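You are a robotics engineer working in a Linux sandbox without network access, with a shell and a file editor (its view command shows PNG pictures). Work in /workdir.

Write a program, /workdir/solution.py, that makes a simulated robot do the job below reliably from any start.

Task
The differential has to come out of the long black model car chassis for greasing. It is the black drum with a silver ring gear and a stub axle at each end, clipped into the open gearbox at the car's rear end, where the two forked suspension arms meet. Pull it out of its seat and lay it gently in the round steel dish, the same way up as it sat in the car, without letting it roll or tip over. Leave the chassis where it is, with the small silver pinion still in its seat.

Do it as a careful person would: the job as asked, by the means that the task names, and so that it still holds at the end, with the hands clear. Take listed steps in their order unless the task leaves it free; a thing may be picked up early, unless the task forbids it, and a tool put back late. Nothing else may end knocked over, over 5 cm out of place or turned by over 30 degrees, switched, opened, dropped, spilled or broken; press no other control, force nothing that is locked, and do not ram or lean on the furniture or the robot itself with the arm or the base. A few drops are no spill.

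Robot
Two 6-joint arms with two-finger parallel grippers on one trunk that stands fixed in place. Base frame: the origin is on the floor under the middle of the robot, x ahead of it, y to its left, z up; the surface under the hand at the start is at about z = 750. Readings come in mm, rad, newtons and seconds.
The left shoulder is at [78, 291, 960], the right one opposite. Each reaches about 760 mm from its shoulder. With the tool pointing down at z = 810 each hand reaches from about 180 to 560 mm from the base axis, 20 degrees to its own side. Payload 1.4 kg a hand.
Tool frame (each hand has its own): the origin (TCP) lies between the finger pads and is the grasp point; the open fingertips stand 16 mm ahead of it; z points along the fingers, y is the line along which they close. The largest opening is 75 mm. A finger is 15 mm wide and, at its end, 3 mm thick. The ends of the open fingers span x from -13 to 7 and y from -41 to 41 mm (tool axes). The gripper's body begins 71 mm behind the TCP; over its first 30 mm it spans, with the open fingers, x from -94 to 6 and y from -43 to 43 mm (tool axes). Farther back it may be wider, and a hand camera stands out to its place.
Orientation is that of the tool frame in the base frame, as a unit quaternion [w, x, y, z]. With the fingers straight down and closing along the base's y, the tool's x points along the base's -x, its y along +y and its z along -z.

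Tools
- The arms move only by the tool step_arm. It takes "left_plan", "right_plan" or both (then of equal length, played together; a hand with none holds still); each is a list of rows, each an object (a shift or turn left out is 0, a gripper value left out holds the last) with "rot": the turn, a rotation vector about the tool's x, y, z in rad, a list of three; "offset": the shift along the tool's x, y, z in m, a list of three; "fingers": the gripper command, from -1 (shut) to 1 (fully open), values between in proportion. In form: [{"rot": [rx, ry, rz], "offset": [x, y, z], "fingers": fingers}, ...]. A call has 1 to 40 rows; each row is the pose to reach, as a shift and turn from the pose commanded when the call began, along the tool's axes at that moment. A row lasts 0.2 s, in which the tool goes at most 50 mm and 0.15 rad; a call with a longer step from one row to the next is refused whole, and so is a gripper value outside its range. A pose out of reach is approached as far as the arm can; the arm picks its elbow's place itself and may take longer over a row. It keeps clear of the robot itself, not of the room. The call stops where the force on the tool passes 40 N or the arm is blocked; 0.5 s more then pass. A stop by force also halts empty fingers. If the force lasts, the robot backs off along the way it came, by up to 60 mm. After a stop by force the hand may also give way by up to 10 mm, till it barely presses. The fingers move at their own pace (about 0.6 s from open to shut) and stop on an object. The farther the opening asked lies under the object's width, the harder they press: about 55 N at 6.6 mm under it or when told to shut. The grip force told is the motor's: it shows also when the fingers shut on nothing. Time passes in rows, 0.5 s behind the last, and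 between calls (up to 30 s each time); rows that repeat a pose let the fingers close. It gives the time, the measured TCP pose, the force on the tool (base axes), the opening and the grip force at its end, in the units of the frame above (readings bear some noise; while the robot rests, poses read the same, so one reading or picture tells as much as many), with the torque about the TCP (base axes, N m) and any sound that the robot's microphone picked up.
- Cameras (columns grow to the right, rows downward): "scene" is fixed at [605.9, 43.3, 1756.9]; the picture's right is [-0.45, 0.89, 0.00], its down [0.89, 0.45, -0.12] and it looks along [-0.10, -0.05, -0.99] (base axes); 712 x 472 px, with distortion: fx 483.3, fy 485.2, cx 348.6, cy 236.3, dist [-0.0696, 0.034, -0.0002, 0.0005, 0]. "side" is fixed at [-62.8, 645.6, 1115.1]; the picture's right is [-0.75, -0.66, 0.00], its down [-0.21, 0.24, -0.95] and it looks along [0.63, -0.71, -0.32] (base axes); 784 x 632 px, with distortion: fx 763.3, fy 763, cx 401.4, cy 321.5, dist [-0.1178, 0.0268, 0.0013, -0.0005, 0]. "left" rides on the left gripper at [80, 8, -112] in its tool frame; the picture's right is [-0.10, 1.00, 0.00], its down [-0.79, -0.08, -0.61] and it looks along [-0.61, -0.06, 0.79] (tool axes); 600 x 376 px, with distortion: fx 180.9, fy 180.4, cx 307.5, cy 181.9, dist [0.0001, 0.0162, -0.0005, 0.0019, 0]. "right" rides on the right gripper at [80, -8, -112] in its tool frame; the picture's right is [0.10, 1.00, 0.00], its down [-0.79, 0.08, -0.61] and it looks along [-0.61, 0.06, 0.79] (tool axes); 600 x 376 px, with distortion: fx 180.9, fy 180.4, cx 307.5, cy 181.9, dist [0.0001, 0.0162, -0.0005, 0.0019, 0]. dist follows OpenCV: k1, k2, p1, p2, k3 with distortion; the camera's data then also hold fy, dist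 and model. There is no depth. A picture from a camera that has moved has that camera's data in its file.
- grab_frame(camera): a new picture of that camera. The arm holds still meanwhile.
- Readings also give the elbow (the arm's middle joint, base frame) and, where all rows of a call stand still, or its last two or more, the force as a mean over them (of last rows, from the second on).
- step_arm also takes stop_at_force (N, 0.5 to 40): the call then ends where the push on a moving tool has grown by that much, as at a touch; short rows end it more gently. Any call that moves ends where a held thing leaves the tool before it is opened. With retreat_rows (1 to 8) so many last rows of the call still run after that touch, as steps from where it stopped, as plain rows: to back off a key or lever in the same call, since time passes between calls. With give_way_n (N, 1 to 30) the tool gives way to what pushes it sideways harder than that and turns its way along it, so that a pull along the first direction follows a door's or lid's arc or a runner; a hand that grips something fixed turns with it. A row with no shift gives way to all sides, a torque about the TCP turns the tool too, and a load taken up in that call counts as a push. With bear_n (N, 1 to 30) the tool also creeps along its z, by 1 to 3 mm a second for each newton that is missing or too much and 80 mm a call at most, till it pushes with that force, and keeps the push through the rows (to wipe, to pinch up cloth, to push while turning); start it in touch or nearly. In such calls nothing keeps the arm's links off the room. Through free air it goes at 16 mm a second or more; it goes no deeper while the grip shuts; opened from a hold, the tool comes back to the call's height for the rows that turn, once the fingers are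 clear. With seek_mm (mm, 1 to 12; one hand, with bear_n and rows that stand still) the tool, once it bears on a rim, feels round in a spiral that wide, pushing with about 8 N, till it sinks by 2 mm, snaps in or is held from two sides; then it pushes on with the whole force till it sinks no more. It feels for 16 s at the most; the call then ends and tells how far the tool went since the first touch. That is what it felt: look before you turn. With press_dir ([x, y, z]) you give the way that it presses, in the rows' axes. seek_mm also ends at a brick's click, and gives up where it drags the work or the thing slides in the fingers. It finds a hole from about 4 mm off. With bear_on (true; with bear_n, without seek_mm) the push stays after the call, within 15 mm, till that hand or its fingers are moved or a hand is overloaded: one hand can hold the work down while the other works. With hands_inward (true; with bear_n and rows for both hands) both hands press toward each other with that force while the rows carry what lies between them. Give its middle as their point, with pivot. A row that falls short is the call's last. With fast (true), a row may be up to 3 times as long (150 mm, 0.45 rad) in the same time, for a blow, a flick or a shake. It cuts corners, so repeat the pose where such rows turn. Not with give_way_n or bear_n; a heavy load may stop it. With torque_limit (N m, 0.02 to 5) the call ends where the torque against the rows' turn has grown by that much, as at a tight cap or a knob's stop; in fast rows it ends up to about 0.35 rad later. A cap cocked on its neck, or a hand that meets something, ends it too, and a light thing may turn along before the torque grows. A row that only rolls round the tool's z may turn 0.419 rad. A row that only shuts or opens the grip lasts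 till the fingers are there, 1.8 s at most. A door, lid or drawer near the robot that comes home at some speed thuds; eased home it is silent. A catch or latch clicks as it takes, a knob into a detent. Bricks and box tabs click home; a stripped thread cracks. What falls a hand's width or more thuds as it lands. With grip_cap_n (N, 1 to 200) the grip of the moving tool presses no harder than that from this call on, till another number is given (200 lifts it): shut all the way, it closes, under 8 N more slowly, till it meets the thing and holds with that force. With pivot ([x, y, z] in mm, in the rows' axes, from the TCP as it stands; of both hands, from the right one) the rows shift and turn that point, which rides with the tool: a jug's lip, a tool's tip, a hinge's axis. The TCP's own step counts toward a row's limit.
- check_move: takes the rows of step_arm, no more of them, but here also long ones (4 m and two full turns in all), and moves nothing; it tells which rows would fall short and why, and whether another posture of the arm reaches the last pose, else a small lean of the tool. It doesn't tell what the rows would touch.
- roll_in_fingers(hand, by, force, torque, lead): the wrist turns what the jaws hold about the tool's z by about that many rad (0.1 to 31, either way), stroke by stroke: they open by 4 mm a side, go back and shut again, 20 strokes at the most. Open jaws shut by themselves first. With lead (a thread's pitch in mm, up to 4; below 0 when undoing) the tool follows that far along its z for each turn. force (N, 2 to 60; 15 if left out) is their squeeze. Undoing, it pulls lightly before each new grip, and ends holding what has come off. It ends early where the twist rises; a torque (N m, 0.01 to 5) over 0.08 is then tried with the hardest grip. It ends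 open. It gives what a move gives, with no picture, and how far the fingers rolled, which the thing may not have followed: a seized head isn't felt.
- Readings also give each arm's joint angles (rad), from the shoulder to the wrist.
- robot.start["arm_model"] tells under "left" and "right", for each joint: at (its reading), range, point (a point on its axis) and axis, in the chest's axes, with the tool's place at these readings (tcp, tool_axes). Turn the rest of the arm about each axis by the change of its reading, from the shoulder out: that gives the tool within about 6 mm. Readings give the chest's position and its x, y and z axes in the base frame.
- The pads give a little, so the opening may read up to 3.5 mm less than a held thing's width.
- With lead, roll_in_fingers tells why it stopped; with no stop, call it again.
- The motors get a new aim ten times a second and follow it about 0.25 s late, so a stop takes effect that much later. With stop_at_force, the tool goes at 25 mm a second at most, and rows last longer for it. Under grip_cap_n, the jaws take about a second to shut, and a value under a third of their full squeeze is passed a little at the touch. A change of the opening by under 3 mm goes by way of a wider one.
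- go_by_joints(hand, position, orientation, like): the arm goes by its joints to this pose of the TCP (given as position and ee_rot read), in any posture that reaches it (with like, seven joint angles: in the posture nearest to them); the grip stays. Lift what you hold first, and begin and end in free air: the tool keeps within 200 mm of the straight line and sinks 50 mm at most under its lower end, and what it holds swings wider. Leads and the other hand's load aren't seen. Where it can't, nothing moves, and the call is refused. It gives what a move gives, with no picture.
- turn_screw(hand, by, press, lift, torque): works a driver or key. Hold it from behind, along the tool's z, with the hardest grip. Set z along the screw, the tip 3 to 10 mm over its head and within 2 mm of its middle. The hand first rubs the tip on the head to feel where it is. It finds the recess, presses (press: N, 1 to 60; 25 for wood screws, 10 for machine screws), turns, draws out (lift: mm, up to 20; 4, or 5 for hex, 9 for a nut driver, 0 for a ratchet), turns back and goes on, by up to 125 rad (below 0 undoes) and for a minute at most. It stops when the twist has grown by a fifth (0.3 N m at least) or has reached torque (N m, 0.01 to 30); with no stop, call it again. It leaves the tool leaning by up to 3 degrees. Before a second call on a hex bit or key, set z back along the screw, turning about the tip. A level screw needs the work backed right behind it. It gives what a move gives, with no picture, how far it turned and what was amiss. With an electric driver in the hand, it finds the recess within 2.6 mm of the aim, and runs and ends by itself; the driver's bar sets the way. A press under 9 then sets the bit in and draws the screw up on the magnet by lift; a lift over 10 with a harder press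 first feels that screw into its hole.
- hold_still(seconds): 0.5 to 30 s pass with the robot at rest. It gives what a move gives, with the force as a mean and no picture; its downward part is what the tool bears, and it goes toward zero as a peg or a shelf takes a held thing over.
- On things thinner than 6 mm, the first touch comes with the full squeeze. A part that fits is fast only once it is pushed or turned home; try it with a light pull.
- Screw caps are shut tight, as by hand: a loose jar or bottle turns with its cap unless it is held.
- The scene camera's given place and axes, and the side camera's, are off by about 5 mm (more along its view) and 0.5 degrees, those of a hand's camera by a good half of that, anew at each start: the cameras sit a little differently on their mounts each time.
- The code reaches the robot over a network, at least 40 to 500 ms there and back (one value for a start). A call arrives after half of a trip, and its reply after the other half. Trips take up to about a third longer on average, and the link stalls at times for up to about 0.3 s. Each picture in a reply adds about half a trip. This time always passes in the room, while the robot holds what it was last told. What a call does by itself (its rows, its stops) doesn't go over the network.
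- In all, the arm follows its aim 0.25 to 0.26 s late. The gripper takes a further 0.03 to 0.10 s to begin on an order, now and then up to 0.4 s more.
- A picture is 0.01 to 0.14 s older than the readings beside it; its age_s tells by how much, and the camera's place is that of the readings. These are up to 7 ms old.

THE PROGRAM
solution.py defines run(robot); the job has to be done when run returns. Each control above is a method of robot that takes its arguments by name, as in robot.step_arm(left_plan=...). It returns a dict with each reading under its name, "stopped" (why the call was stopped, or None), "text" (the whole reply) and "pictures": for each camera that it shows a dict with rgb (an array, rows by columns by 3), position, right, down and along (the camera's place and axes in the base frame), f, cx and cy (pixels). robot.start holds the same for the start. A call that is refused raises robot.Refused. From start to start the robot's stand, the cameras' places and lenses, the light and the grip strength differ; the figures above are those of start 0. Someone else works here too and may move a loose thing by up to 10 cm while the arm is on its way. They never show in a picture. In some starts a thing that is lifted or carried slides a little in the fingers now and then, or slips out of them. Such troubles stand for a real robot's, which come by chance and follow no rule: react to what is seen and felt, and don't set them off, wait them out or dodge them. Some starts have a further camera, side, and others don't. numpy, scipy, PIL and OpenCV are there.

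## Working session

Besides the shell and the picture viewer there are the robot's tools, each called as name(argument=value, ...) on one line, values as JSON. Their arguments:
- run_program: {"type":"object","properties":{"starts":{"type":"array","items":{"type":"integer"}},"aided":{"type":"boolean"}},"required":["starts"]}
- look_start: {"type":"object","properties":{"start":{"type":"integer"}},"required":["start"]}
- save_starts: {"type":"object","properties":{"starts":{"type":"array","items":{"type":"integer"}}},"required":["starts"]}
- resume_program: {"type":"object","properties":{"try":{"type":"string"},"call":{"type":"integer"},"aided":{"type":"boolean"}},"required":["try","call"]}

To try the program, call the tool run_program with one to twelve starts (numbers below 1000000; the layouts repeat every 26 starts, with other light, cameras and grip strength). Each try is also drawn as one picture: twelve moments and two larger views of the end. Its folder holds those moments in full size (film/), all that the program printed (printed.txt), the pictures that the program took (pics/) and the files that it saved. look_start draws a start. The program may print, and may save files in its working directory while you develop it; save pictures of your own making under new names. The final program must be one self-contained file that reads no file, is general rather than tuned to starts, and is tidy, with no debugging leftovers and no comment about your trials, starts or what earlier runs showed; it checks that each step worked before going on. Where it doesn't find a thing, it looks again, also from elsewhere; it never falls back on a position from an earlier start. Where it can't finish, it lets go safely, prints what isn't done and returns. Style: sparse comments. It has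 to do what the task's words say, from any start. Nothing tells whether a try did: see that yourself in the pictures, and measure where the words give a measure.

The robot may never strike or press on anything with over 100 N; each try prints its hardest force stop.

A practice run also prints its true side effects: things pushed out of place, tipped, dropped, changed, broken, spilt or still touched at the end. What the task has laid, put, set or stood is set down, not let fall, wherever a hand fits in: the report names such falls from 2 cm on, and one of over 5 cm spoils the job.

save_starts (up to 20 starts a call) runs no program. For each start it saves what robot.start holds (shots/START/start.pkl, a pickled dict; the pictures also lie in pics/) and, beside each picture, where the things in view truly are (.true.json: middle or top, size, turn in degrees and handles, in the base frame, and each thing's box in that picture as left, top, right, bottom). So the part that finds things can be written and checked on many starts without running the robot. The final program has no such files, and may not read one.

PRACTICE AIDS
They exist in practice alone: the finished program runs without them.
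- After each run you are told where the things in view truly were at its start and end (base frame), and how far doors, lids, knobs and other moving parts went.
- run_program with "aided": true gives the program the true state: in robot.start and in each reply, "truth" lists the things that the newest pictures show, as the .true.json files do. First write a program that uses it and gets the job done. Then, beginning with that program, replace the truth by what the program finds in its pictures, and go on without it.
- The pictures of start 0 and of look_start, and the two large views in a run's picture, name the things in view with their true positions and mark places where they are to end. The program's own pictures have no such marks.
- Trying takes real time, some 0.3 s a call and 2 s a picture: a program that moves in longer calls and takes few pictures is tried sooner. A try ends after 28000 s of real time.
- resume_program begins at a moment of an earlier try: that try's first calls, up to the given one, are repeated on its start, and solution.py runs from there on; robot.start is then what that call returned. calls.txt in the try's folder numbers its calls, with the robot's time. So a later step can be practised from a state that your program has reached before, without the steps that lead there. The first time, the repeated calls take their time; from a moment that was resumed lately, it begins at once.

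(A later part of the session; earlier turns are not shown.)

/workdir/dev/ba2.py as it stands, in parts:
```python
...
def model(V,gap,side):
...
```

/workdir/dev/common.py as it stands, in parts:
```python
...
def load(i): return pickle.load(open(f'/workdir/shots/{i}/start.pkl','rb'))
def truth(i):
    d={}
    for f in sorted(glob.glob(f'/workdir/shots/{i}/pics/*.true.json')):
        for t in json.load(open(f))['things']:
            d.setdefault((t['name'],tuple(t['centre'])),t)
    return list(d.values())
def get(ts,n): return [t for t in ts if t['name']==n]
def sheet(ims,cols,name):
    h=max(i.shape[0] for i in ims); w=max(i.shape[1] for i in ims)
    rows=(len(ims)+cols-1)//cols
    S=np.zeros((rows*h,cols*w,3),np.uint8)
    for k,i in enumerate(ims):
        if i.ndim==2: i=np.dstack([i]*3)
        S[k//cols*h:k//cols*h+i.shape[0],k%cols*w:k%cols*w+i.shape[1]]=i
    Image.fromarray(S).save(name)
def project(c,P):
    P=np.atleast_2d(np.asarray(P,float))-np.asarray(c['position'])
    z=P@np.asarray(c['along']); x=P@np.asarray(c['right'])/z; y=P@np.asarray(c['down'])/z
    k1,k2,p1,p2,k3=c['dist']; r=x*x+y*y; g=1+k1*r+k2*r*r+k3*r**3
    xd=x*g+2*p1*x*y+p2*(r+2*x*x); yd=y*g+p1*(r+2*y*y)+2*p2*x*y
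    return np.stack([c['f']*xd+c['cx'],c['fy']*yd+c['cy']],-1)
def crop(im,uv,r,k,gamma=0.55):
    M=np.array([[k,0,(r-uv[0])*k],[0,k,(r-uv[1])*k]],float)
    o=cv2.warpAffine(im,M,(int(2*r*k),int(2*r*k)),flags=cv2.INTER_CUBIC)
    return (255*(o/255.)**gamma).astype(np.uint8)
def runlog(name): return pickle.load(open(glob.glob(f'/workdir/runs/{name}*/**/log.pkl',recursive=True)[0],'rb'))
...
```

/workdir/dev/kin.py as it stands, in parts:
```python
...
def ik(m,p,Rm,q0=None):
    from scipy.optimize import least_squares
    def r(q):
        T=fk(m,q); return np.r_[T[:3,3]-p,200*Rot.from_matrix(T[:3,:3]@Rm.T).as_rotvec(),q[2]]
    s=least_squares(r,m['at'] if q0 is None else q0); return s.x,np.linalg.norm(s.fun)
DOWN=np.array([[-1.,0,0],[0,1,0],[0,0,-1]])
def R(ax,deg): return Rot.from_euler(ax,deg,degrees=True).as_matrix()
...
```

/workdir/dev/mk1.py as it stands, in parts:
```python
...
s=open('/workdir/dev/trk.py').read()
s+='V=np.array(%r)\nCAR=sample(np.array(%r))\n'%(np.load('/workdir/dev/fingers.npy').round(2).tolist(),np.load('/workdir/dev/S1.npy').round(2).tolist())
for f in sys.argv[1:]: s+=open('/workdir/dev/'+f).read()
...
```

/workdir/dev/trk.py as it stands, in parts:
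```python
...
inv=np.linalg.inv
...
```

View /workdir/dev/a.png

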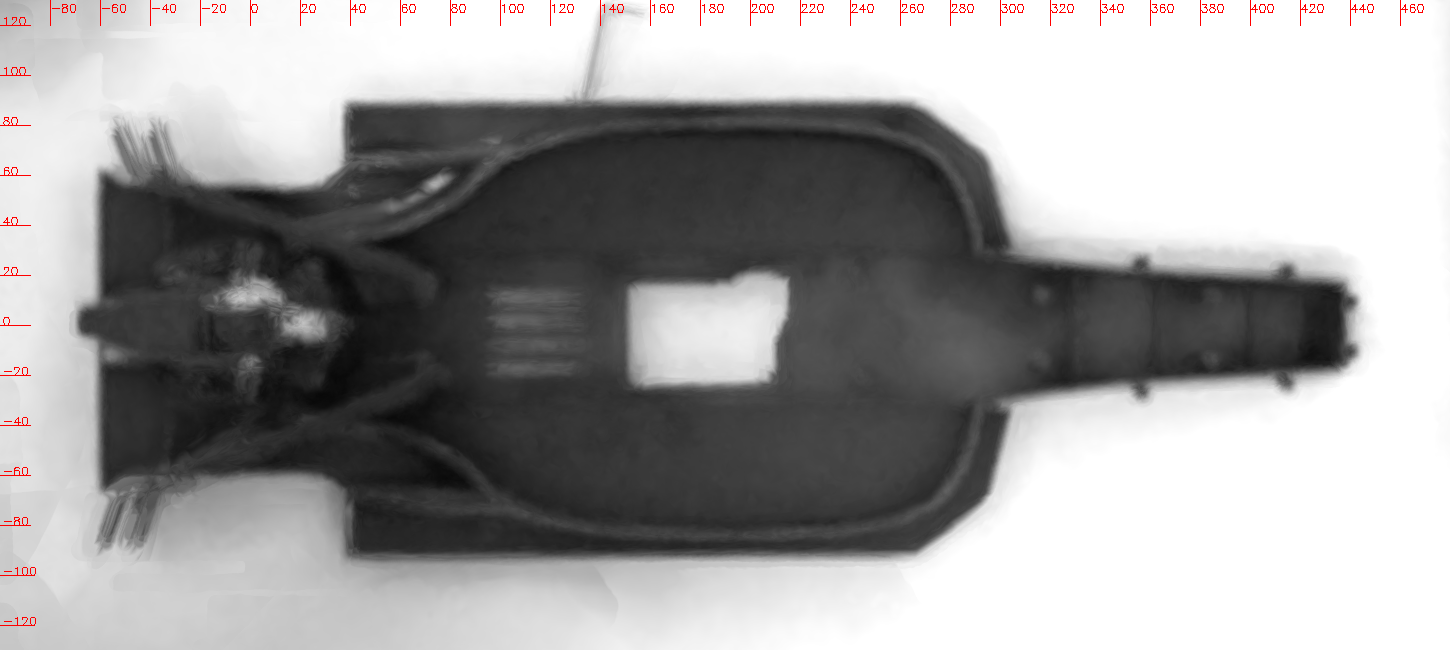

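View /workdir/dev/b.png

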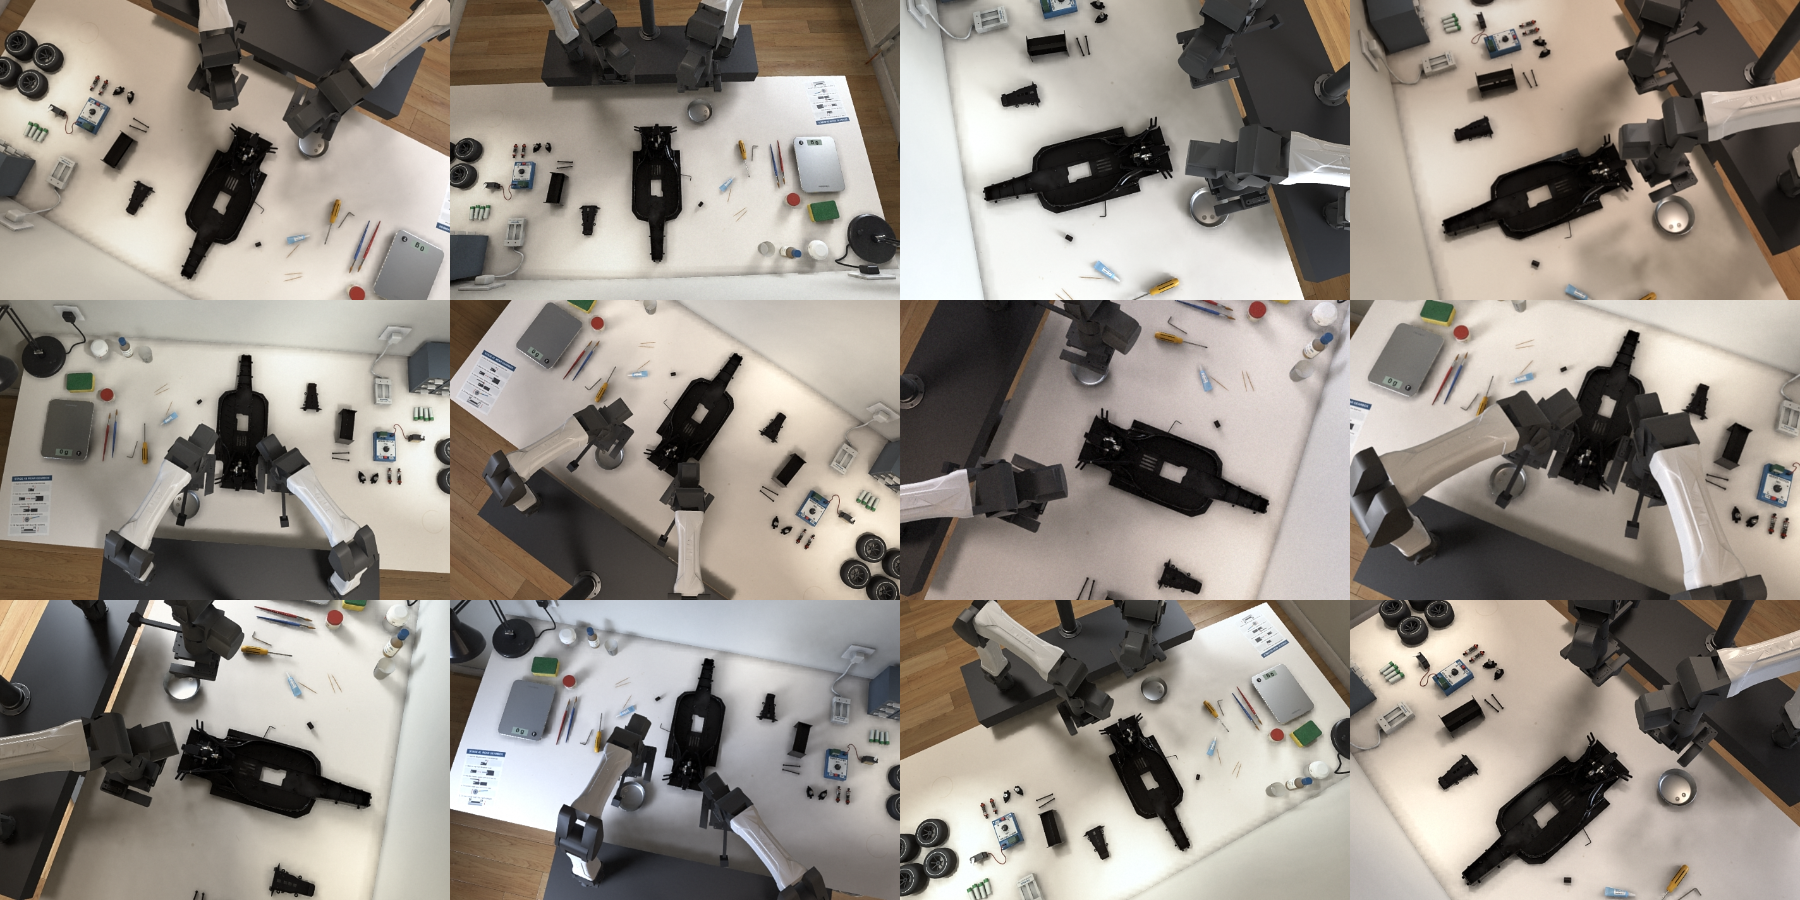

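```bash
cd /workdir/dev; cat > p1_vision.py <<'E'
def pose(rot=None, at=(0, 0, 0)):
    T = np.eye(4)
    T[:3, 3] = at
    if rot is not None:
        T[:3, :3] = rot
    return T


def shift(x, y, z):
    return pose(at=(x, y, z))


def turn(axis, degrees):
    return pose(Rotation.from_euler(axis, degrees, degrees=True).as_matrix())


def apply(T, points):
    return np.asarray(points, float) @ T[:3, :3].T + T[:3, 3]


def twist(x):
    return pose(Rotation.from_rotvec(x[:3]).as_matrix(), x[3:6])


def untwist(T):
    return np.r_[Rotation.from_matrix(T[:3, :3]).as_rotvec(), T[:3, 3]]


def unit(v):
    return v / (norm(v, axis=-1, keepdims=True) + 1e-9)


class View:
    """A picture with its camera's pose T."""

    def __init__(self, picture):
        self.lens = picture
        axes = np.array([picture['right'], picture['down'], picture['along']], float).T
        self.T = pose(Rotation.from_matrix(axes).as_matrix(), picture['position'])
        self.grey = cv2.GaussianBlur(picture['rgb'].astype(np.float32).mean(2), (0, 0), 0.6)
        self.white = np.percentile(self.grey, 70)

    def pixels(self, points):
        c = self.lens
        depth = np.maximum(points[..., 2], 1)
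        x, y = np.clip(points[..., 0] / depth, -2, 2), np.clip(points[..., 1] / depth, -2, 2)
        k1, k2, p1, p2, k3 = c['dist']
        r = x * x + y * y
        gain = 1 + k1 * r + k2 * r ** 2 + k3 * r ** 3
        return np.stack([c['f'] * (x * gain + 2 * p1 * x * y + p2 * (r + 2 * x * x)) + c['cx'],
                         c['fy'] * (y * gain + p1 * (r + 2 * y * y) + 2 * p2 * x * y) + c['cy']], -1)

    def read(self, uv):
        return map_coordinates(self.grey, [uv[..., 1], uv[..., 0]], order=1, cval=np.nan)

    def plan(self, frame, xs, ys):
        """The picture laid onto the xy plane of a frame; NaN where it shows nothing."""
        X, Y = np.meshgrid(xs, ys)
        return self.read(self.pixels(apply(inv(self.T) @ frame, np.dstack([X, Y, 0 * X])))) / self.white


def edge_points(segments, spacing=2.5):
    """Rows of point, direction and rod radius along segments (start, end, rod radius)."""
    rows = []
    for s in np.asarray(segments, float):
        length = norm(s[3:6] - s[:3])
        trim = min(1.5, length / 3)
        way = (s[3:6] - s[:3]) / length
        for d in np.linspace(trim, length - trim, max(2, int((length - 2 * trim) / spacing) + 1)):
            rows.append(np.r_[s[:3] + d * way, way, s[6]])
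    return np.array(rows)


def outline(view, T, model):
    """Pixels and outward normals of a model's edges; T is the model in the camera."""
    points, ways = apply(T, model[:, :3]), model[:, 3:6] @ T[:3, :3].T
    along = unit(view.pixels(points + ways) - view.pixels(points))
    return view.pixels(points + unit(np.cross(ways, points)) * model[:, 6:]), along[:, ::-1] * [1, -1]


def profiles(view, uv, normals, reach):
    steps = np.arange(-reach - 2, reach + 2.01, 0.5)
    values = view.read(uv[:, None] + normals[:, None] * steps[None, :, None])
    return steps[4:-4], np.nan_to_num(values), ~np.isnan(values).any(1)


def dark_edges(view, uv, normals, reach, contrast=0.55):
    """The steps from a dark thing to the bright table that lie nearest to an outline."""
    steps, values, ok = profiles(view, uv, normals, reach)
    inside, outside = values[:, :-8], values[:, 8:]
    valid = (inside < contrast * outside) & (outside > 0.45 * view.white)
    score = valid * (values[:, 5:-3] - values[:, 3:-5]) * np.exp(-0.5 * (steps / reach) ** 2)
    best, rows = score.argmax(1), np.arange(len(uv))
    ok &= (score[rows, best] > 0.08 * view.white) & (best > 0) & (best < len(steps) - 1)
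    rise = np.maximum(np.diff(values[rows[:, None], best[:, None] + np.arange(9)]), 0) ** 2
    fine = rise @ (np.arange(8) - 3.5) / 2 / (rise.sum(1) + 1e-9)
    return uv + normals * (steps[best] + fine)[:, None], ok


def finger_edges(view, uv, normals, reach):
    return dark_edges(view, uv, normals, reach, 0.7)


def rim_edges(view, uv, normals, reach):
    """The outermost clear steps, of either sign, near an outline with the table outside."""
    steps, values, ok = profiles(view, uv, normals, reach)
    slope = np.abs(values[:, 5:-3] - values[:, 3:-5])
    peak = np.zeros(slope.shape, bool)
    peak[:, 1:-1] = (slope[:, 1:-1] >= slope[:, :-2]) & (slope[:, 1:-1] > slope[:, 2:])
    peak &= slope > np.maximum(0.5 * slope.max(1, keepdims=True), 0.025 * view.white)
    best = len(steps) - 1 - peak[:, ::-1].argmax(1)
    ok &= peak.any(1) & (values[:, -1] > 0.45 * view.white)
    return uv + normals * steps[best][:, None], ok


def fit(view, guess, model, find, reaches, spread):
    """Robust fit of a model's pose in the camera; also gives which edge points agree."""
    x = np.zeros(7)  # turn, shift and the picture's edge bias
    prior = np.diag(1 / np.r_[spread, 0.3] ** 2)
    for reach in reaches:
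        uv, normals = outline(view, guess @ twist(x), model)
        found, ok = find(view, uv, normals, reach)

        def misfit(x):
            return ((outline(view, guess @ twist(x), model)[0] - found) * normals).sum(1) + x[6]

        r = misfit(x)
        J = np.stack([(misfit(x + e) - r) / e.sum() for e in np.diag([1e-4] * 3 + [1e-2] * 4)], 1)
        dx = np.zeros(7)
        for scale in (0.6, 0.3, 0.2, 0.2):
            w = 2 * ok / (1 + ((r + J @ dx) / (scale * reach)) ** 2) ** 2
            dx = -np.linalg.solve(J.T @ (J * w[:, None]) + prior, J.T @ (w * r) + prior @ x)
        x = x + dx
    return guess @ twist(x), ok & (np.abs(misfit(x)) < 0.8)


def snap(view, guess, model, span=40):
    """Coarse search of a dark model's pose over picture shifts, yaw and distance."""
    pad = span + 300
    level = np.log(np.clip(cv2.GaussianBlur(view.grey, (0, 0), 1), 0.15 * view.white, 0.7 * view.white))
    level = cv2.copyMakeBorder(level, pad, pad, pad, pad, cv2.BORDER_REPLICATE)
    size, best = 2 * span + 1, (-np.inf,)
    for yaw in range(-8, 9, 2):
        for scale in (0.9, 0.95, 1, 1.05, 1.1):
            T = guess @ turn('z', yaw)
            T[:3, 3] *= scale
            uv, normals = outline(view, T, model[::2])
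            near = ((uv > -290) & (uv < np.add(view.grey.shape[::-1], 290))).all(1)
            score = np.zeros((size, size), np.float32)
            for sign in (1, -1):
                for u, v in np.round(uv + sign * 1.5 * normals).astype(int)[near] + 300:
                    score += sign * level[v:v + size, u:u + size]
            _, top, _, at = cv2.minMaxLoc(score)
            if top > best[0]:
                best = top, T, np.subtract(at, span)
    _, T, moved = best
    return shift(*(moved * T[2, 3] / view.lens['f']), 0) @ T


def search_chassis(view):
    """The seat's frame from the chassis's silhouette anywhere on the table, or None."""
    cell, half = 4, 80
    xs, ys = np.arange(-50, 1250, cell), np.arange(-700, 700, cell)
    dark = np.clip((0.55 - view.plan(shift(0, 0, TABLE + 10), xs, ys)) / 0.3, 0, 1)
    dark = np.nan_to_num(dark, nan=0.5).astype(np.float32)
    best = (0.5, None)
    for yaw in range(-60, 61, 3):
        frame = turn('z', yaw) @ shift(-190, 0, 0)
        shape = np.zeros((2 * half + 1,) * 2, np.uint8)
        for corners, value in ((SILHOUETTE, 1), (WINDOW, 0)):
            corners = apply(frame, np.c_[corners, np.zeros(len(corners))])[:, :2] / cell + half
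            cv2.fillPoly(shape, [np.round(corners).astype(np.int32)], value)
        inner = shape - cv2.erode(shape, np.ones((9, 9)))
        outer = cv2.dilate(shape, np.ones((9, 9))) - shape
        kernel = (inner / inner.sum() - outer / outer.sum()).astype(np.float32)
        _, score, _, (i, j) = cv2.minMaxLoc(cv2.filter2D(dark, -1, kernel))
        if score > best[0]:
            best = score, shift(xs[i], ys[j], SEAT_HEIGHT) @ frame
    return best[1], best[0]


def search_dish(view, height):
    """The middle of the dish's rim, from the best circle of its size on the table, or None."""
    cell = 2
    xs, ys = np.arange(120, 760, cell), np.arange(-200, 700, cell)
    plan = view.plan(shift(0, 0, height), xs, ys)
    level = cv2.GaussianBlur(np.log(np.maximum(plan, 0.25)), (0, 0), 0.8)
    gy, gx = np.nan_to_num(np.gradient(level))
    # Edge directions as doubled angles, so that either sign of contrast counts.
    field = (gx + 1j * gy) ** 2 / (gx ** 2 + gy ** 2 + 0.03 ** 2)
    spots = np.add.outer(1j * np.arange(-32, 33), np.arange(-32, 33)) * cell
    best = (0.0, None)
    for radius in DISH_RADIUS * np.array([0.92, 0.96, 1, 1.04, 1.08]):
        ring = np.exp(-0.5 * ((np.abs(spots) - radius) / 1.5) ** 2)
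        ring = ring / ring.sum() * np.exp(2j * np.angle(spots))
        score = cv2.filter2D(field.real, -1, ring.real) + cv2.filter2D(field.imag, -1, ring.imag)
        _, top, _, (i, j) = cv2.minMaxLoc(score)
        if top > best[0]:
            eye = view.T[:3, 3]
            best = top, eye + ([xs[i], ys[j], height] - eye) * DISH_RADIUS / radius
    return best[1], best[0]
E
cat > p0_head.py <<'E'
"""Takes the differential out of the model car and lays it in the steel dish (lengths in mm)."""
import cv2
import numpy as np
from numpy.linalg import inv, norm
from scipy.ndimage import map_coordinates
from scipy.spatial.transform import Rotation

TABLE = 750
SEAT_HEIGHT = TABLE + 32
DISH_RADIUS = 52

# The car's shape, from the middle of the seated differential: x to the nose, y left, z up.
SILHOUETTE = [(-61, 57), (36, 57), (36, 90), (266, 90), (294, 66), (303, 28), (438, 17), (438, -18),
              (303, -33), (294, -68), (266, -93), (36, -93), (36, -60), (-61, -60)]
WINDOW = [(152, 17), (212, 17), (212, -23), (152, -23)]
E
cat > t.py <<'E'
from common import *
import time
exec(open('p0_head.py').read()+open('p1_vision.py').read())
np.set_printoptions(suppress=True,precision=1,linewidth=170)
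a=np.arange(0,360,3)*np.pi/180
RIM=np.c_[DISH_RADIUS*np.cos(a),DISH_RADIUS*np.sin(a),0*a,np.sin(a),-np.cos(a),0*a,0*a]
for st in range(13):
    s=load(st); D=np.array(get(truth(st),'differential')[0]['centre']); d=np.array(get(truth(st),'steel parts dish')[0]['centre'][:2]+[771])
    out=[]
    for cam in ('scene','side','left'):
        v=View(s['pictures'][cam]); t=time.time(); T,sc=search_chassis(v)
        out.append('%s %.2f %s'%(cam,sc,None if T is None else np.round(untwist(inv(shift(*D))@T)[2:5]*[57.3,1,1])))
    print(st,*out,round(time.time()-t,2)); out=[]
    for cam in ('scene','side','left','right'):
        v=View(s['pictures'][cam]); t=time.time(); p,sc=search_dish(v,771)
        out.append('%s %.2f %s'%(cam,sc,np.round(p-d)))
    print('     dish',*out,round(time.time()-t,2))
E
python3 t.py
```

```text
0 scene 0.89 [ 0. 12.  0.] side 0.51 [ -6. -19.  24.] left 0.50 None 0.16
     dish scene 0.56 [  9.  20. -86.] side 0.67 [  6. -10. -14.] left 0.85 [ 12. -14.   0.] right 0.69 [-13.   8.  11.] 0.08
1 scene 0.85 [ 0.  6. -2.] side 0.57 [  0.  -6. -14.] left 0.59 [  3. -10. -16.] 0.16
     dish scene 0.66 [10. -2.  0.] side 0.60 [  2.  18. -39.] left 0.74 [-10. -16.   0.] right 0.57 [-15. -35.  27.] 0.08
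2 scene 0.87 [ 0.  4. 10.] side 0.50 None left 0.50 None 0.16
     dish scene 0.49 [ -6.   7. -41.] side 0.57 [  4.  39. -21.] left 0.72 [ 26. -22.   0.] right 0.53 [ 2. 23. 13.] 0.08
3 scene 0.83 [ 0.  4. -8.] side 0.60 [ 0. -8.  4.] left 0.50 None 0.16
     dish scene 0.81 [-30. -25. -82.] side 0.72 [ 0. -2.  0.] left 0.83 [  7.  -8. -12.] right 0.67 [ 8. 10.  0.] 0.08
4 scene 0.74 [ 0. -2. -6.] side 0.50 None left 0.57 [-3. 18. -8.] 0.16
     dish scene 0.51 [431. 452. -54.] side 0.66 [0. 2. 0.] left 0.85 [ 12. -12.   0.] right 0.61 [ -8.  24. -25.] 0.08
5 scene 0.79 [ 0. 24. -2.] side 0.60 [ 0.  4. 18.] left 0.50 None 0.16
     dish scene 0.52 [  18.   15. -115.] side 0.73 [6. 8. 0.] left 0.84 [-2.  2.  0.] right 0.68 [ -9.  15. -12.] 0.08
6 scene 0.85 [ 0.  0. -8.] side 0.59 [0. 8. 8.] left 0.50 None 0.17
     dish scene 0.40 [-11.   3. -40.] side 0.62 [ -4. -18. -39.] left 0.74 [-4. -4.  0.] right 0.66 [-4.  0.  0.] 0.08
7 scene 0.56 [ 0. 10. -2.] side 0.50 None left 0.50 [  0. -34.   6.] 0.17
     dish scene 0.52 [ 16.   3. -39.] side 0.58 [ -5.   7. -15.] left 0.72 [-8.  4.  0.] right 0.57 [ 12.  35. -28.] 0.08
8 scene 0.83 [0. 4. 6.] side 0.50 None left 0.50 None 0.17
     dish scene 0.75 [ 30. -26.   0.] side 0.66 [2. 2. 0.] left 0.85 [ 2. -6.  0.] right 0.75 [-16.   6.   0.] 0.08
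9 scene 0.81 [  0.  -4. -12.] side 0.55 [  0.  -4. -16.] left 0.50 None 0.17
     dish scene 0.65 [  4.  -7. -54.] side 0.86 [-12.  30. -17.] left 0.83 [ 10.  -4. -12.] right 0.78 [20. 10.  0.] 0.08
10 scene 0.85 [0. 6. 2.] side 0.50 None left 0.64 [ -3.   2. -28.] 0.17
     dish scene 0.79 [6. 2. 0.] side 0.58 [  1.  14. -25.] left 0.83 [  4. -20.   0.] right 0.67 [  6. -34.   0.] 0.08
11 scene 0.86 [ 0. -4.  6.] side 0.50 None left 0.50 None 0.17
     dish scene 0.85 [-26.  -2. -40.] side 0.64 [-4. 26.  0.] left 0.83 [ 19. -22. -13.] right 0.72 [ 17.  11. -14.] 0.08
12 scene 0.83 [ 0. -2.  2.] side 0.50 None left 0.50 None 0.17
     dish scene 0.69 [-8.  0.  0.] side 0.56 [ -3.  -1. -28.] left 0.67 [-12.  24. -15.] right 0.52 [  6.  31. -25.] 0.08
```

```bash
cd /workdir/dev; python3 - <<'E'
s=open('p1_vision.py').read()
s=s.replace("""            eye = view.T[:3, 3]
            best = top, eye + ([xs[i], ys[j], height] - eye) * DISH_RADIUS / radius
""","""            best = top, np.array([xs[i], ys[j], height])
""")
open('p1_vision.py','w').write(s)
E
cat > vis.py <<'E'
from common import *
import time
exec(open('/workdir/dev/p0_head.py').read()+open('/workdir/dev/p1_vision.py').read())
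np.set_printoptions(suppress=True,precision=1,linewidth=170)
def show(v,T,M,inl=None,r=90,k=3):
    uv,n=outline(v,T,M); c=np.median(uv,0); o=crop(v.lens['rgb'],c,r,k,0.7).copy()
    for i,p in enumerate((uv-c+r)*k):
        if abs(p).max()<3000: cv2.circle(o,tuple(int(a*16) for a in p),16,(0,255,0) if inl is None or inl[i] else (255,0,0),-1,cv2.LINE_AA,4)
    return o
a=np.arange(0,360,3)*np.pi/180
RIM=np.c_[DISH_RADIUS*np.cos(a),DISH_RADIUS*np.sin(a),0*a,np.sin(a),-np.cos(a),0*a,0*a]
CAR=edge_points(np.load('/workdir/dev/S1.npy'))
E
cat > t.py <<'E'
from vis import *
items=[(st,load(st)['pictures']['left']) for st in range(13)]
for run in ('003_start0','003_start1','003_start2','003_start3'):
    items+=[(int(run[-1]),e['reply']['pictures']['left']) for e in runlog(run) if e['tag']=='dish']
ims=[]
for st,c in items:
    D=np.array(get(truth(st),'differential')[0]['centre']); d=np.array(get(truth(st),'steel parts dish')[0]['centre'][:2]+[771])
    v=View(c); p,sc=search_dish(v,771)
    T,inl=fit(v,inv(v.T)@shift(*p),RIM,rim_edges,(6,4,3,2),(.03,.03,1e-3,15,15,15))
    C=snap(v,inv(v.T)@shift(*D),CAR); C,ci=fit(v,C,CAR,dark_edges,(6,4,3,2),(.1,.1,.1,30,30,30))
    T2,inl2=fit(v,pose(C[:3,:3],T[:3,3]),RIM,rim_edges,(3,2),(.003,.003,1e-3,15,15,15))
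    print(st,round(sc,2),inl.sum(),(v.T@T)[:3,3]-d,'car',ci.sum(),(inv(C)@T)[:3,3]-(d-D),(inv(C)@T2)[:3,3]-(d-D),round(norm(T[:3,3])))
    ims.append(show(v,T,RIM,inl,60,2.5))
sheet(ims,6,'a.png')
E
python3 t.py
```

```text
0 0.85 113 [ 13.7 -12.   -6.9] car 228 [ 3.1  0.1 -8. ] [ 3.3  0.4 -9.5] 357
1 0.74 106 [-12.3 -14.9   0.2] car 282 [ 0.1 -1.1 -6.3] [ 0.2 -1.  -4.7] 370
2 0.72 98 [ 24.1 -21.8  -0.3] car 233 [ 3.2 -1.4 -8. ] [  3.6  -0.8 -11.4] 376
3 0.83 116 [  6.   -7.8 -10.3] car 223 [ 0.7 -0.7 -5.5] [ 0.8 -0.5 -5.8] 307
4 0.85 109 [ 11.1 -11.7  -5.5] car 262 [ 0.7 -0.4 -6.9] [ 0.6 -0.3 -8.5] 379
5 0.84 112 [-1.8  1.3 -5.3] car 198 [ 1.7 -2.  -8.8] [ 1.7 -2.  -8.5] 298
6 0.74 98 [-4.3 -2.  -0.7] car 222 [ 0.9 -1.8 -6.4] [ 0.7 -2.  -5.2] 298
7 0.72 101 [-8.2  4.6 -0.7] car 293 [ 0.4 -0.5 -5.4] [ 0.8 -0.5 -5.4] 299
8 0.85 85 [-0.7 -5.8  3.5] car 224 [ 1.2 -2.  -7.5] [ 1.2 -1.8 -6.8] 287
9 0.83 77 [ 6.4 -3.1 -1.2] car 221 [ 1.3 -2.1 -5.8] [ 1.1 -1.9 -6.8] 292
10 0.83 114 [  5.2 -17.3  -4.3] car 254 [ 1.4  0.1 -7.4] [ 1.5  0.3 -8. ] 387
11 0.83 116 [ 16.6 -22.5 -10.5] car 251 [ 1.5 -0.7 -5.5] [ 1.8 -0.2 -7.5] 353
12 0.67 83 [-19.9  21.2   3.2] car 304 [ 0.6  0.4 -7.9] [  2.9   0.5 -10.2] 384
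0 0.77 98 [ 3.9 -4.9 -6.4] car 77 [ 18.7 -21.7 -33.3] [ 19.3 -23.  -33.6] 184
1 0.73 88 [-4.7 -7.4  1.8] car 117 [  5.4  -5.8 -11.2] [  5.5  -5.8 -11. ] 173
2 0.67 79 [  5.3 -11.8  -0.1] car 80 [-42.6  40.7  21. ] [-42.4  40.8  20.3] 182
3 0.77 92 [ 3.2 -2.7 -7.3] car 81 [-13.9  82.   69.2] [-13.7  82.   67.5] 185
```

View /workdir/dev/a.png

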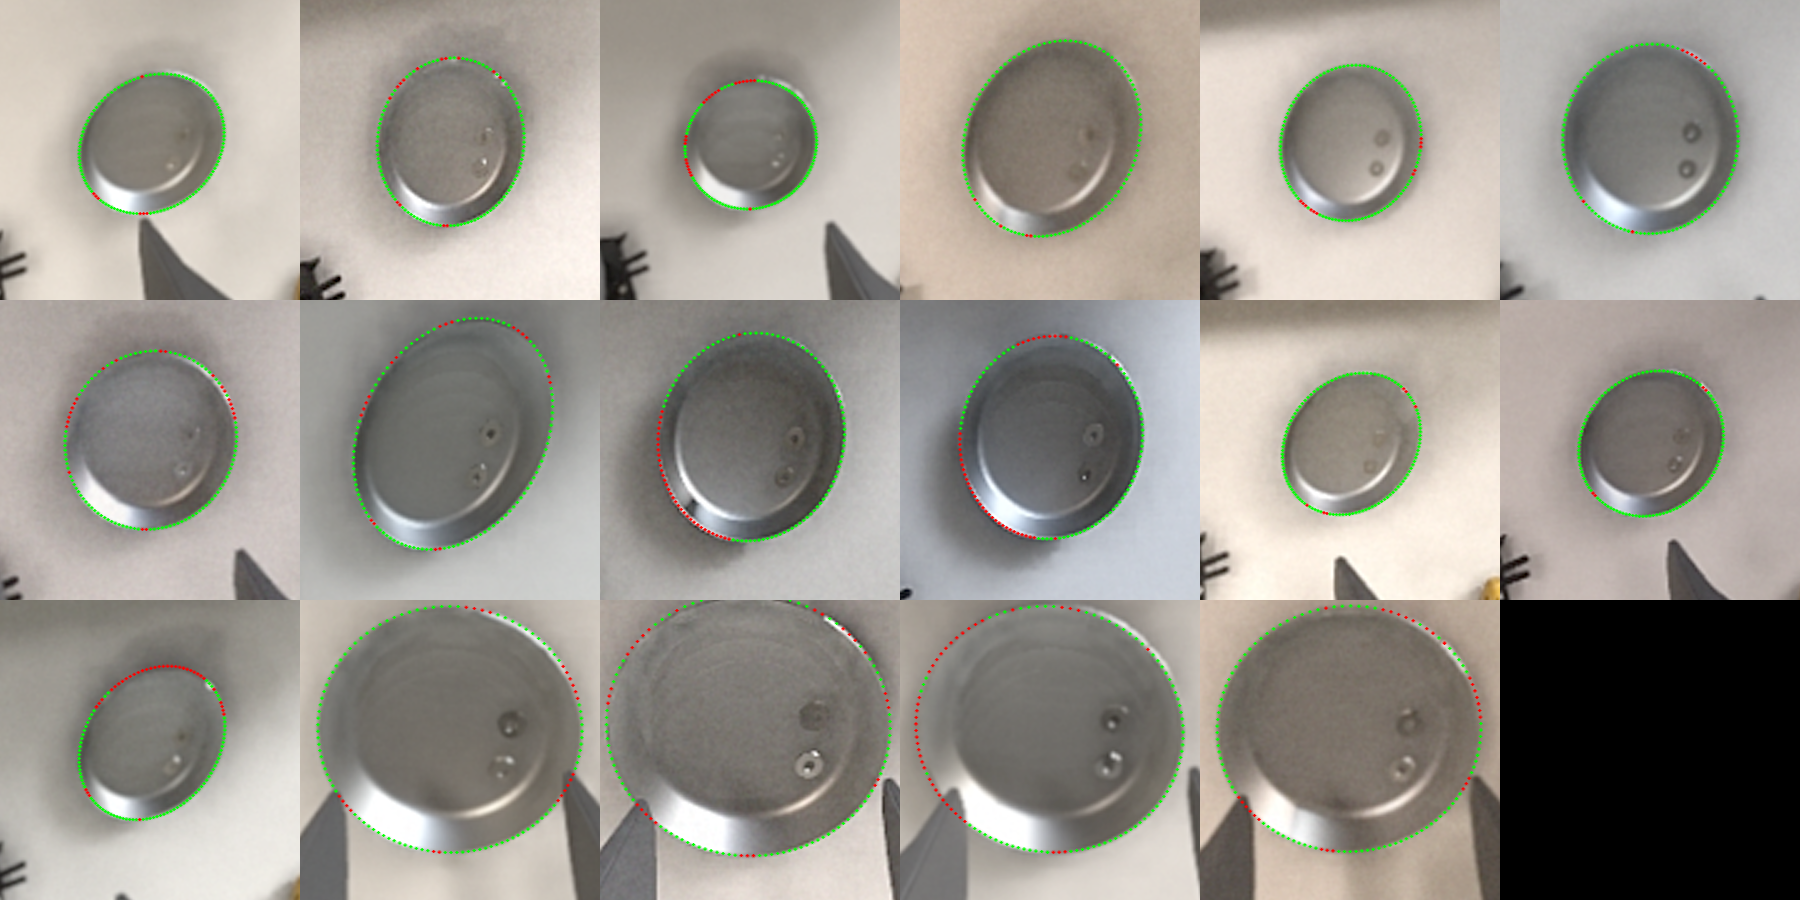

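```bash
cd /workdir/dev; sed -i 's/^DISH_RADIUS = 52/DISH_RADIUS = 51/' p0_head.py; cat > t.py <<'E'
from kin import *
m=load(0)['arm_model']['left']
for r in (200,240,280,400,444,457,484,520,560,590):
    o=[]
    for lean in (15,20,25,30,35,40):
        p=np.array([60+r*np.cos(.58),300-r*np.sin(.58),868 if r>300 else 785]); q,e=ik(m,p,R('y',-lean)@DOWN); o.append('%.2f/%.2f%s'%(q[3],q[4],'!' if e>2 else ' '))
    print(r,*o)
E
python3 t.py
```

```text
200 2.68/0.23  2.75/0.15  2.81/0.07  2.88/-0.01  2.94/-0.09  2.99/-0.19 
240 2.52/0.25  2.60/0.16  2.67/0.06  2.73/-0.03  2.80/-0.14  2.86/-0.25 
280 2.36/0.29  2.43/0.19  2.51/0.09  2.58/-0.02  2.65/-0.13  2.71/-0.26 
400 1.65/0.78  1.74/0.68  1.84/0.57  1.93/0.45  2.02/0.34  2.10/0.22 
444 1.38/0.88  1.50/0.76  1.61/0.64  1.71/0.52  1.81/0.40  1.90/0.27 
457 1.29/0.92  1.41/0.79  1.53/0.67  1.64/0.54  1.74/0.42  1.84/0.29 
484 1.07/1.01  1.22/0.87  1.36/0.74  1.48/0.60  1.59/0.47  1.70/0.33 
520 0.62/1.22  0.89/1.02  1.08/0.85  1.23/0.70  1.37/0.56  1.49/0.41 
560 0.24/1.33! 0.24/1.30! 0.55/1.10  0.85/0.87  1.05/0.69  1.21/0.53 
590 0.24/1.24! 0.24/1.22! 0.24/1.19! 0.24/1.15! 0.69/0.86  0.93/0.65 
```

```bash
cd /workdir/dev; cat > p2_arm.py <<'E'


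DOWN = turn('y', 180)
CAR = edge_points(CAR_EDGES)
RIM = np.array([[DISH_RADIUS * np.cos(a), DISH_RADIUS * np.sin(a), 0, np.sin(a), -np.cos(a), 0, 0]
                for a in np.radians(np.arange(0, 360, 3))])


class Trouble(Exception):
    """A step didn't work."""


class Arm:
    """One arm. Poses are in the frame of its own readings, which is a little off the room's."""

    def __init__(self, robot, side):
        self.robot, self.side = robot, side
        self.model = robot.start['arm_model'][side]
        self.take(robot.start)
        self.aim = self.pose
        self.told_mount = self.mount = inv(self.pose) @ View(robot.start['pictures'][side]).T

    def take(self, reading):
        w, x, y, z = reading[self.side + '_ee_rot']
        self.pose = pose(Rotation.from_quat([x, y, z, w]).as_matrix(), reading[self.side + '_position'])
        self.gap = reading[self.side + '_finger_gap']
        self.joints = np.array(reading[self.side + '_joint angles'])

    def play(self, poses, gap=None, **options):
        rows = []
        for T in poses:
            x = untwist(inv(self.aim) @ T)
            rows.append({'rot': x[:3].tolist(), 'offset': (x[3:] / 1000).tolist()})
            if gap is not None:
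                rows[-1]['fingers'] = float(np.clip(2 * gap / OPEN - 1, -1, 1))
        reply = self.robot.step_arm(**{self.side + '_plan': rows}, **options)
        self.take(reply)
        self.aim = poses[-1]
        if reply['stopped'] or 'out of reach' in reply['text']:
            self.aim = self.pose
            raise Trouble(f"the {self.side} arm stopped: {reply['stopped'] or 'out of reach'}")

    def move(self, target, step=30, gap=None):
        x = untwist(inv(self.aim) @ target)
        count = int(np.clip(np.ceil(max(norm(x[3:]) / step, norm(x[:3]) / 0.12)), 1, 39))
        self.play([self.aim @ twist(x * (i + 1) / count) for i in range(count)] + [target], gap)

    def steer(self, target, step=15):
        """Moves the aim by what the measured pose lacks, which makes up for the soft joints."""
        self.move(pose(target[:3, :3] @ self.pose[:3, :3].T @ self.aim[:3, :3],
                       self.aim[:3, 3] + target[:3, 3] - self.pose[:3, 3]), step)

    def rise(self, height, step=15):
        self.move(shift(0, 0, height) @ self.aim, step)

    def grip(self, gap, **options):
        self.play([self.aim] * 5, gap, **options)

    def forward(self, joints):
        T, m = np.eye(4), self.model
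        for axis, point, angle in zip(m['axis'], m['point'], joints - m['at']):
            rot = Rotation.from_rotvec(np.multiply(axis, angle)).as_matrix()
            T = T @ pose(rot, point - rot @ point)
        return T @ pose(np.transpose(m['tool_axes']), m['tcp'])

    def flex(self, force):
        """The change of aim that makes the resting fingertips exert this force and no other."""
        here, tip = self.forward(self.joints), (0, 0, FINGERTIP)
        levers = [(apply(self.forward(self.joints + e), tip) - apply(here, tip)) / 1e-4 for e in np.eye(7) * 1e-4]
        return inv(here) @ self.forward(self.joints + np.dot(levers, force) / JOINT_STIFFNESS)

    def look(self):
        view = View(self.robot.grab_frame(camera=self.side)['pictures'][self.side])
        self.pose = view.T @ inv(self.told_mount)
        view.T = self.pose @ self.mount
        return view

    def calibrate(self):
        """Finds how the camera sits on the hand, from the open fingers against the table."""
        model = np.vstack([edge_points(np.c_[c[:-1], c[1:], np.zeros(len(c) - 1)], 3) + [0, sign * self.gap / 2, 0, 0, 0, 0, 0]
                           for c, sign in zip(np.array(FINGER_EDGES), (-1, 1))])
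        if self.side == 'right':
            model *= [1, -1, 1, -1, 1, -1, 1]
        T, agree = fit(self.look(), inv(self.told_mount), model, finger_edges, (8, 5, 3, 2), [0.005] * 3 + [2.5] * 3)
        note('cal', self.side, agree.mean(), fmt(inv(self.told_mount) @ inv(T)))  # DBG
        if agree.mean() < 0.6:
            return False
        self.mount = inv(T)
        return True

    def see_chassis(self, guess):
        view = self.look()
        T = inv(view.T) @ guess
        T, agree = fit(view, T, CAR, dark_edges, (4, 3, 2), [0.02] * 3 + [5] * 3)
        first = agree.sum()  # DBG
        if agree.sum() < 150:
            T = snap(view, inv(view.T) @ guess, CAR)
            T, agree = fit(view, T, CAR, dark_edges, (6, 4, 3, 2), [0.1] * 3 + [30] * 3)
        note('car', self.side, first, agree.sum(), fmt(inv(view.T @ T) @ self.pose)[3:], fmt(inv(guess) @ view.T @ T), T=T, mount=self.mount)  # DBG
        if agree.sum() < 120 or (view.T @ T)[2, 2] < np.cos(np.radians(12)):
            raise Trouble(f'the {self.side} camera lost the chassis')
        return view.T @ T

    def see_dish(self, guess):
        view = self.look()
        middle, score = search_dish(view, guess[2, 3])
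        T, agree = fit(view, inv(view.T) @ pose(guess[:3, :3], middle), RIM, rim_edges, (6, 4, 3, 2),
                       [0.02, 0.02, 1e-4, 10, 10, 10])
        note('dish', round(score, 2), agree.sum(), fmt(inv(view.T @ T) @ self.pose)[3:], fmt(inv(guess) @ view.T @ T), T=T, mount=self.mount)  # DBG
        if score < 0.3 or agree.sum() < 45:
            raise Trouble('the left camera lost the dish')
        return view.T @ T
E
cat > p3_job.py <<'E'


class Job:
    def __init__(self, robot):
        self.robot = robot
        self.left, self.right = Arm(robot, 'left'), Arm(robot, 'right')

    def park(self):
        self.left.move(shift(290, 330, 880) @ turn('z', 70) @ DOWN, gap=OPEN)
        self.right.move(shift(270, -200, 880) @ turn('z', -60) @ DOWN, gap=OPEN)

    def do(self):
        left, right = self.left, self.right
        middle, score = search_dish(View(self.robot.start['pictures']['left']), TABLE + DISH_HEIGHT)
        self.park()
        left.calibrate()
        left.grip(25); left.look()  # DBG
        right.calibrate()
        right.grip(0)
        right.look()  # DBG
        seat, score = search_chassis(View(self.robot.grab_frame(camera='scene')['pictures']['scene']))
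        note('found', round(score, 2), fmt(seat), middle)  # DBG

        hold = shift(-36, -1, 3) @ turn('z', 31) @ turn('y', -58) @ turn('z', -88) @ DOWN @ shift(0, 0, -FINGERTIP)
        right.move(seat @ shift(-10, -20, 90) @ hold)
        right_seat = right.see_chassis(seat)
        right.steer(right_seat @ shift(-50, -80, 30) @ hold, 25)

        grip = turn('y', -20) @ DOWN @ shift(-1, 0, -11)
        left.move(seat @ shift(0, 0, 75) @ grip, gap=69)
        seat = left.see_chassis(seat)
        for height, slack in ((45, 6), (24, 2.5), (15, 1.5), (7, 2), (0, 1.5)):
            for _ in range(5):
                left.steer(seat @ shift(0, 0, height) @ grip, 15 if height > 20 else 4)
                seat = left.see_chassis(seat)
                off = (inv(seat) @ left.pose @ inv(grip))[:3, 3]
                if norm(off[:2] * [0.7, 1]) < slack and off[2] - height < 1.5 + height / 3:
                    break
        left.grip(0)
        seat = left.see_chassis(seat)
        held = inv(seat) @ left.pose
        note('GRIP', left.gap, fmt(held @ inv(grip)))  # DBG

        for place in ((-15, -20, 16), (0, 0, 8)):
            right.steer(right_seat @ shift(*place) @ hold)
            right_seat = right.see_chassis(right_seat)
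        right.steer(right_seat @ shift(0, 0, -5) @ hold, 3)
        touch = right.aim
        ramp = [touch @ right.flex([0, 0, -f]) for f in np.linspace(0, 6, 7)]
        right.play(ramp[1:] + ramp[-1:])
        note('PRESS', fmt(inv(right_seat) @ right.pose @ inv(hold)))  # DBG

        low = left.pose[2, 3]
        left.move(left.pose)
        for _ in range(10):
            left.rise(4, 2)
            note('pull', round(left.pose[2, 3] - low, 1))  # DBG
            if left.pose[2, 3] > low + 5:
                break
        left.steer(seat @ shift(0, 0, 20) @ held, 4)
        right.play(ramp[-2::-1])
        right.steer(right_seat @ shift(-10, -10, 10) @ hold, 5)
        right.move(right_seat @ shift(-70, -110, 30) @ hold)
        left.steer(seat @ shift(0, 0, 40) @ held, 6)
        seat = left.see_chassis(seat)

        dish = pose(seat[:3, :3], middle + (seat[:3, 3] - self.seat_guess(seat)))
        left.move(dish @ shift(0, 0, 45) @ held, 15)
        dish = left.see_dish(dish)
        lay = shift(0, 2, 0) @ turn('x', ROLL) @ held
        for height, slack in ((25, 5), (12, 2.5), (5, 2.5)):
            for _ in range(4):
                left.steer(dish @ shift(0, 0, height) @ lay, 6)
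                dish = left.see_dish(dish)
                off = (inv(dish) @ left.pose @ inv(lay))[:3, 3]
                if norm(off[:2]) < slack:
                    break
        for _ in range(8):
            left.rise(-2, 1)
            note('lower', fmt(inv(dish) @ left.pose @ inv(lay))[3:], round(left.pose[2, 3] - left.aim[2, 3], 1), truth=1)  # DBG
        left.look()  # DBG
        self.robot.grab_frame(camera='side')  # DBG
        left.move(left.pose, 2)
        note('unloaded', fmt(inv(dish) @ left.pose @ inv(lay))[3:], truth=1)  # DBG
        left.grip(OPEN)
        note('opened', fmt(inv(dish) @ left.pose @ inv(lay))[3:], truth=1)  # DBG
        left.look()  # DBG
        left.rise(25, 4)
        left.rise(50)
        left.look()
        note('clear', truth=1)  # DBG
        self.robot.hold_still(seconds=3)
        left.look()
        note('end', truth=1)  # DBG

    def seat_guess(self, seat):
        return np.r_[seat[:2, 3], SEAT_HEIGHT]


def run(robot):
    try:
        Job(robot).do()
    except (Trouble, robot.Refused) as trouble:
        print('Not done:', trouble)
E
cat > dbg.py <<'E'


import pickle
LOG = []
def fmt(T): return np.round(untwist(T) * ([57.3] * 3 + [1] * 3), 1).tolist()
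def note(*a, truth=0, **k):
    r = [e for e in LOG if e['kind'] in ('step_arm', 'hold_still')]
    t = [e for e in LOG if 'truth' in e.get('reply', {})]
    extra = [(x['name'][:5], x['centre'], x.get('yaw'), x.get('tilt'), x.get('now')) for x in t[-1]['reply']['truth'] if x['name'] in ('differential', 'crown gear', 'steel parts dish')] if truth and t else ''
    print(r[-1]['reply']['clock'] if r else 0, *[round(float(x), 2) if isinstance(x, (float, np.floating)) else x for x in a], extra)
    LOG.append(dict(kind='note', a=a, **k))
class Spy:
    def __init__(s, r): s.r = r; s.start = r.start; s.Refused = r.Refused; LOG.append(dict(kind='start', reply=r.start))
    def __getattr__(s, n):
        def f(**k):
            r = getattr(s.r, n)(**k); LOG.append(dict(kind=n, args=k, reply=r))
            if n == 'step_arm':
                odd = [l for l in r['text'].split('\n') if 'heard' in l or 'short' in l or 'reach' in l]
                if odd or r['stopped']: print(r['clock'], '!!', odd, r['stopped'])
            return r
        return f
_run = run
def run(robot):
    try: _run(Spy(robot))
    finally: pickle.dump(LOG, open('log.pkl', 'wb'))
E
cat > mk.py <<'E'
import numpy as np,sys,re,textwrap
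d='/workdir/dev/'
final='final' in sys.argv
def table(name,rows,per):
    items=['('+', '.join('%g'%(round(float(v),1)+0) for v in r)+')' for r in rows]
    return name+' = [\n'+''.join('    '+', '.join(items[i:i+per])+',\n' for i in range(0,len(items),per))+']\n'
V=np.load(d+'fingers.npy')
s=open(d+'p0_head.py').read()
s+='# Edges that stand out against the table: start, end, radius of the rod (or 0).\n'+table('CAR_EDGES',np.load(d+'S1.npy'),2)
s+="# The outlines of the left hand's fingers in the tool's frame, y from each finger's inner face.\nFINGER_EDGES = [\n"
for c in V: s+='    ['+', '.join('('+', '.join('%g'%(round(float(v),1)+0) for v in p)+')' for p in c)+'],\n'
s+=']\n\n\n'
for f in ('p1_vision.py','p2_arm.py','p3_job.py'): s+=open(d+f).read()
for a in sys.argv[1:]:
    if '=' in a: s+='\n'+a+'\n'
if final: s=''.join(l for l in s.splitlines(True) if '# DBG' not in l)
else: s+=open(d+'dbg.py').read()
open('/workdir/solution.py','w').write(s)
E
python3 - <<'E'
s=open('p0_head.py').read()
s=s.replace("DISH_RADIUS = 51\n","DISH_RADIUS, DISH_HEIGHT = 51, 21\nOPEN, FINGERTIP = 75, 16\nJOINT_STIFFNESS = 1000 * np.array([80, 80, 80, 80, 10, 10, 10])  # N mm / rad\n")
open('p0_head.py','w').write(s)
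E
python3 mk.py ROLL=10 && python3 -c "exec(open('/workdir/solution.py').read())"
```

```text
(no output)
```

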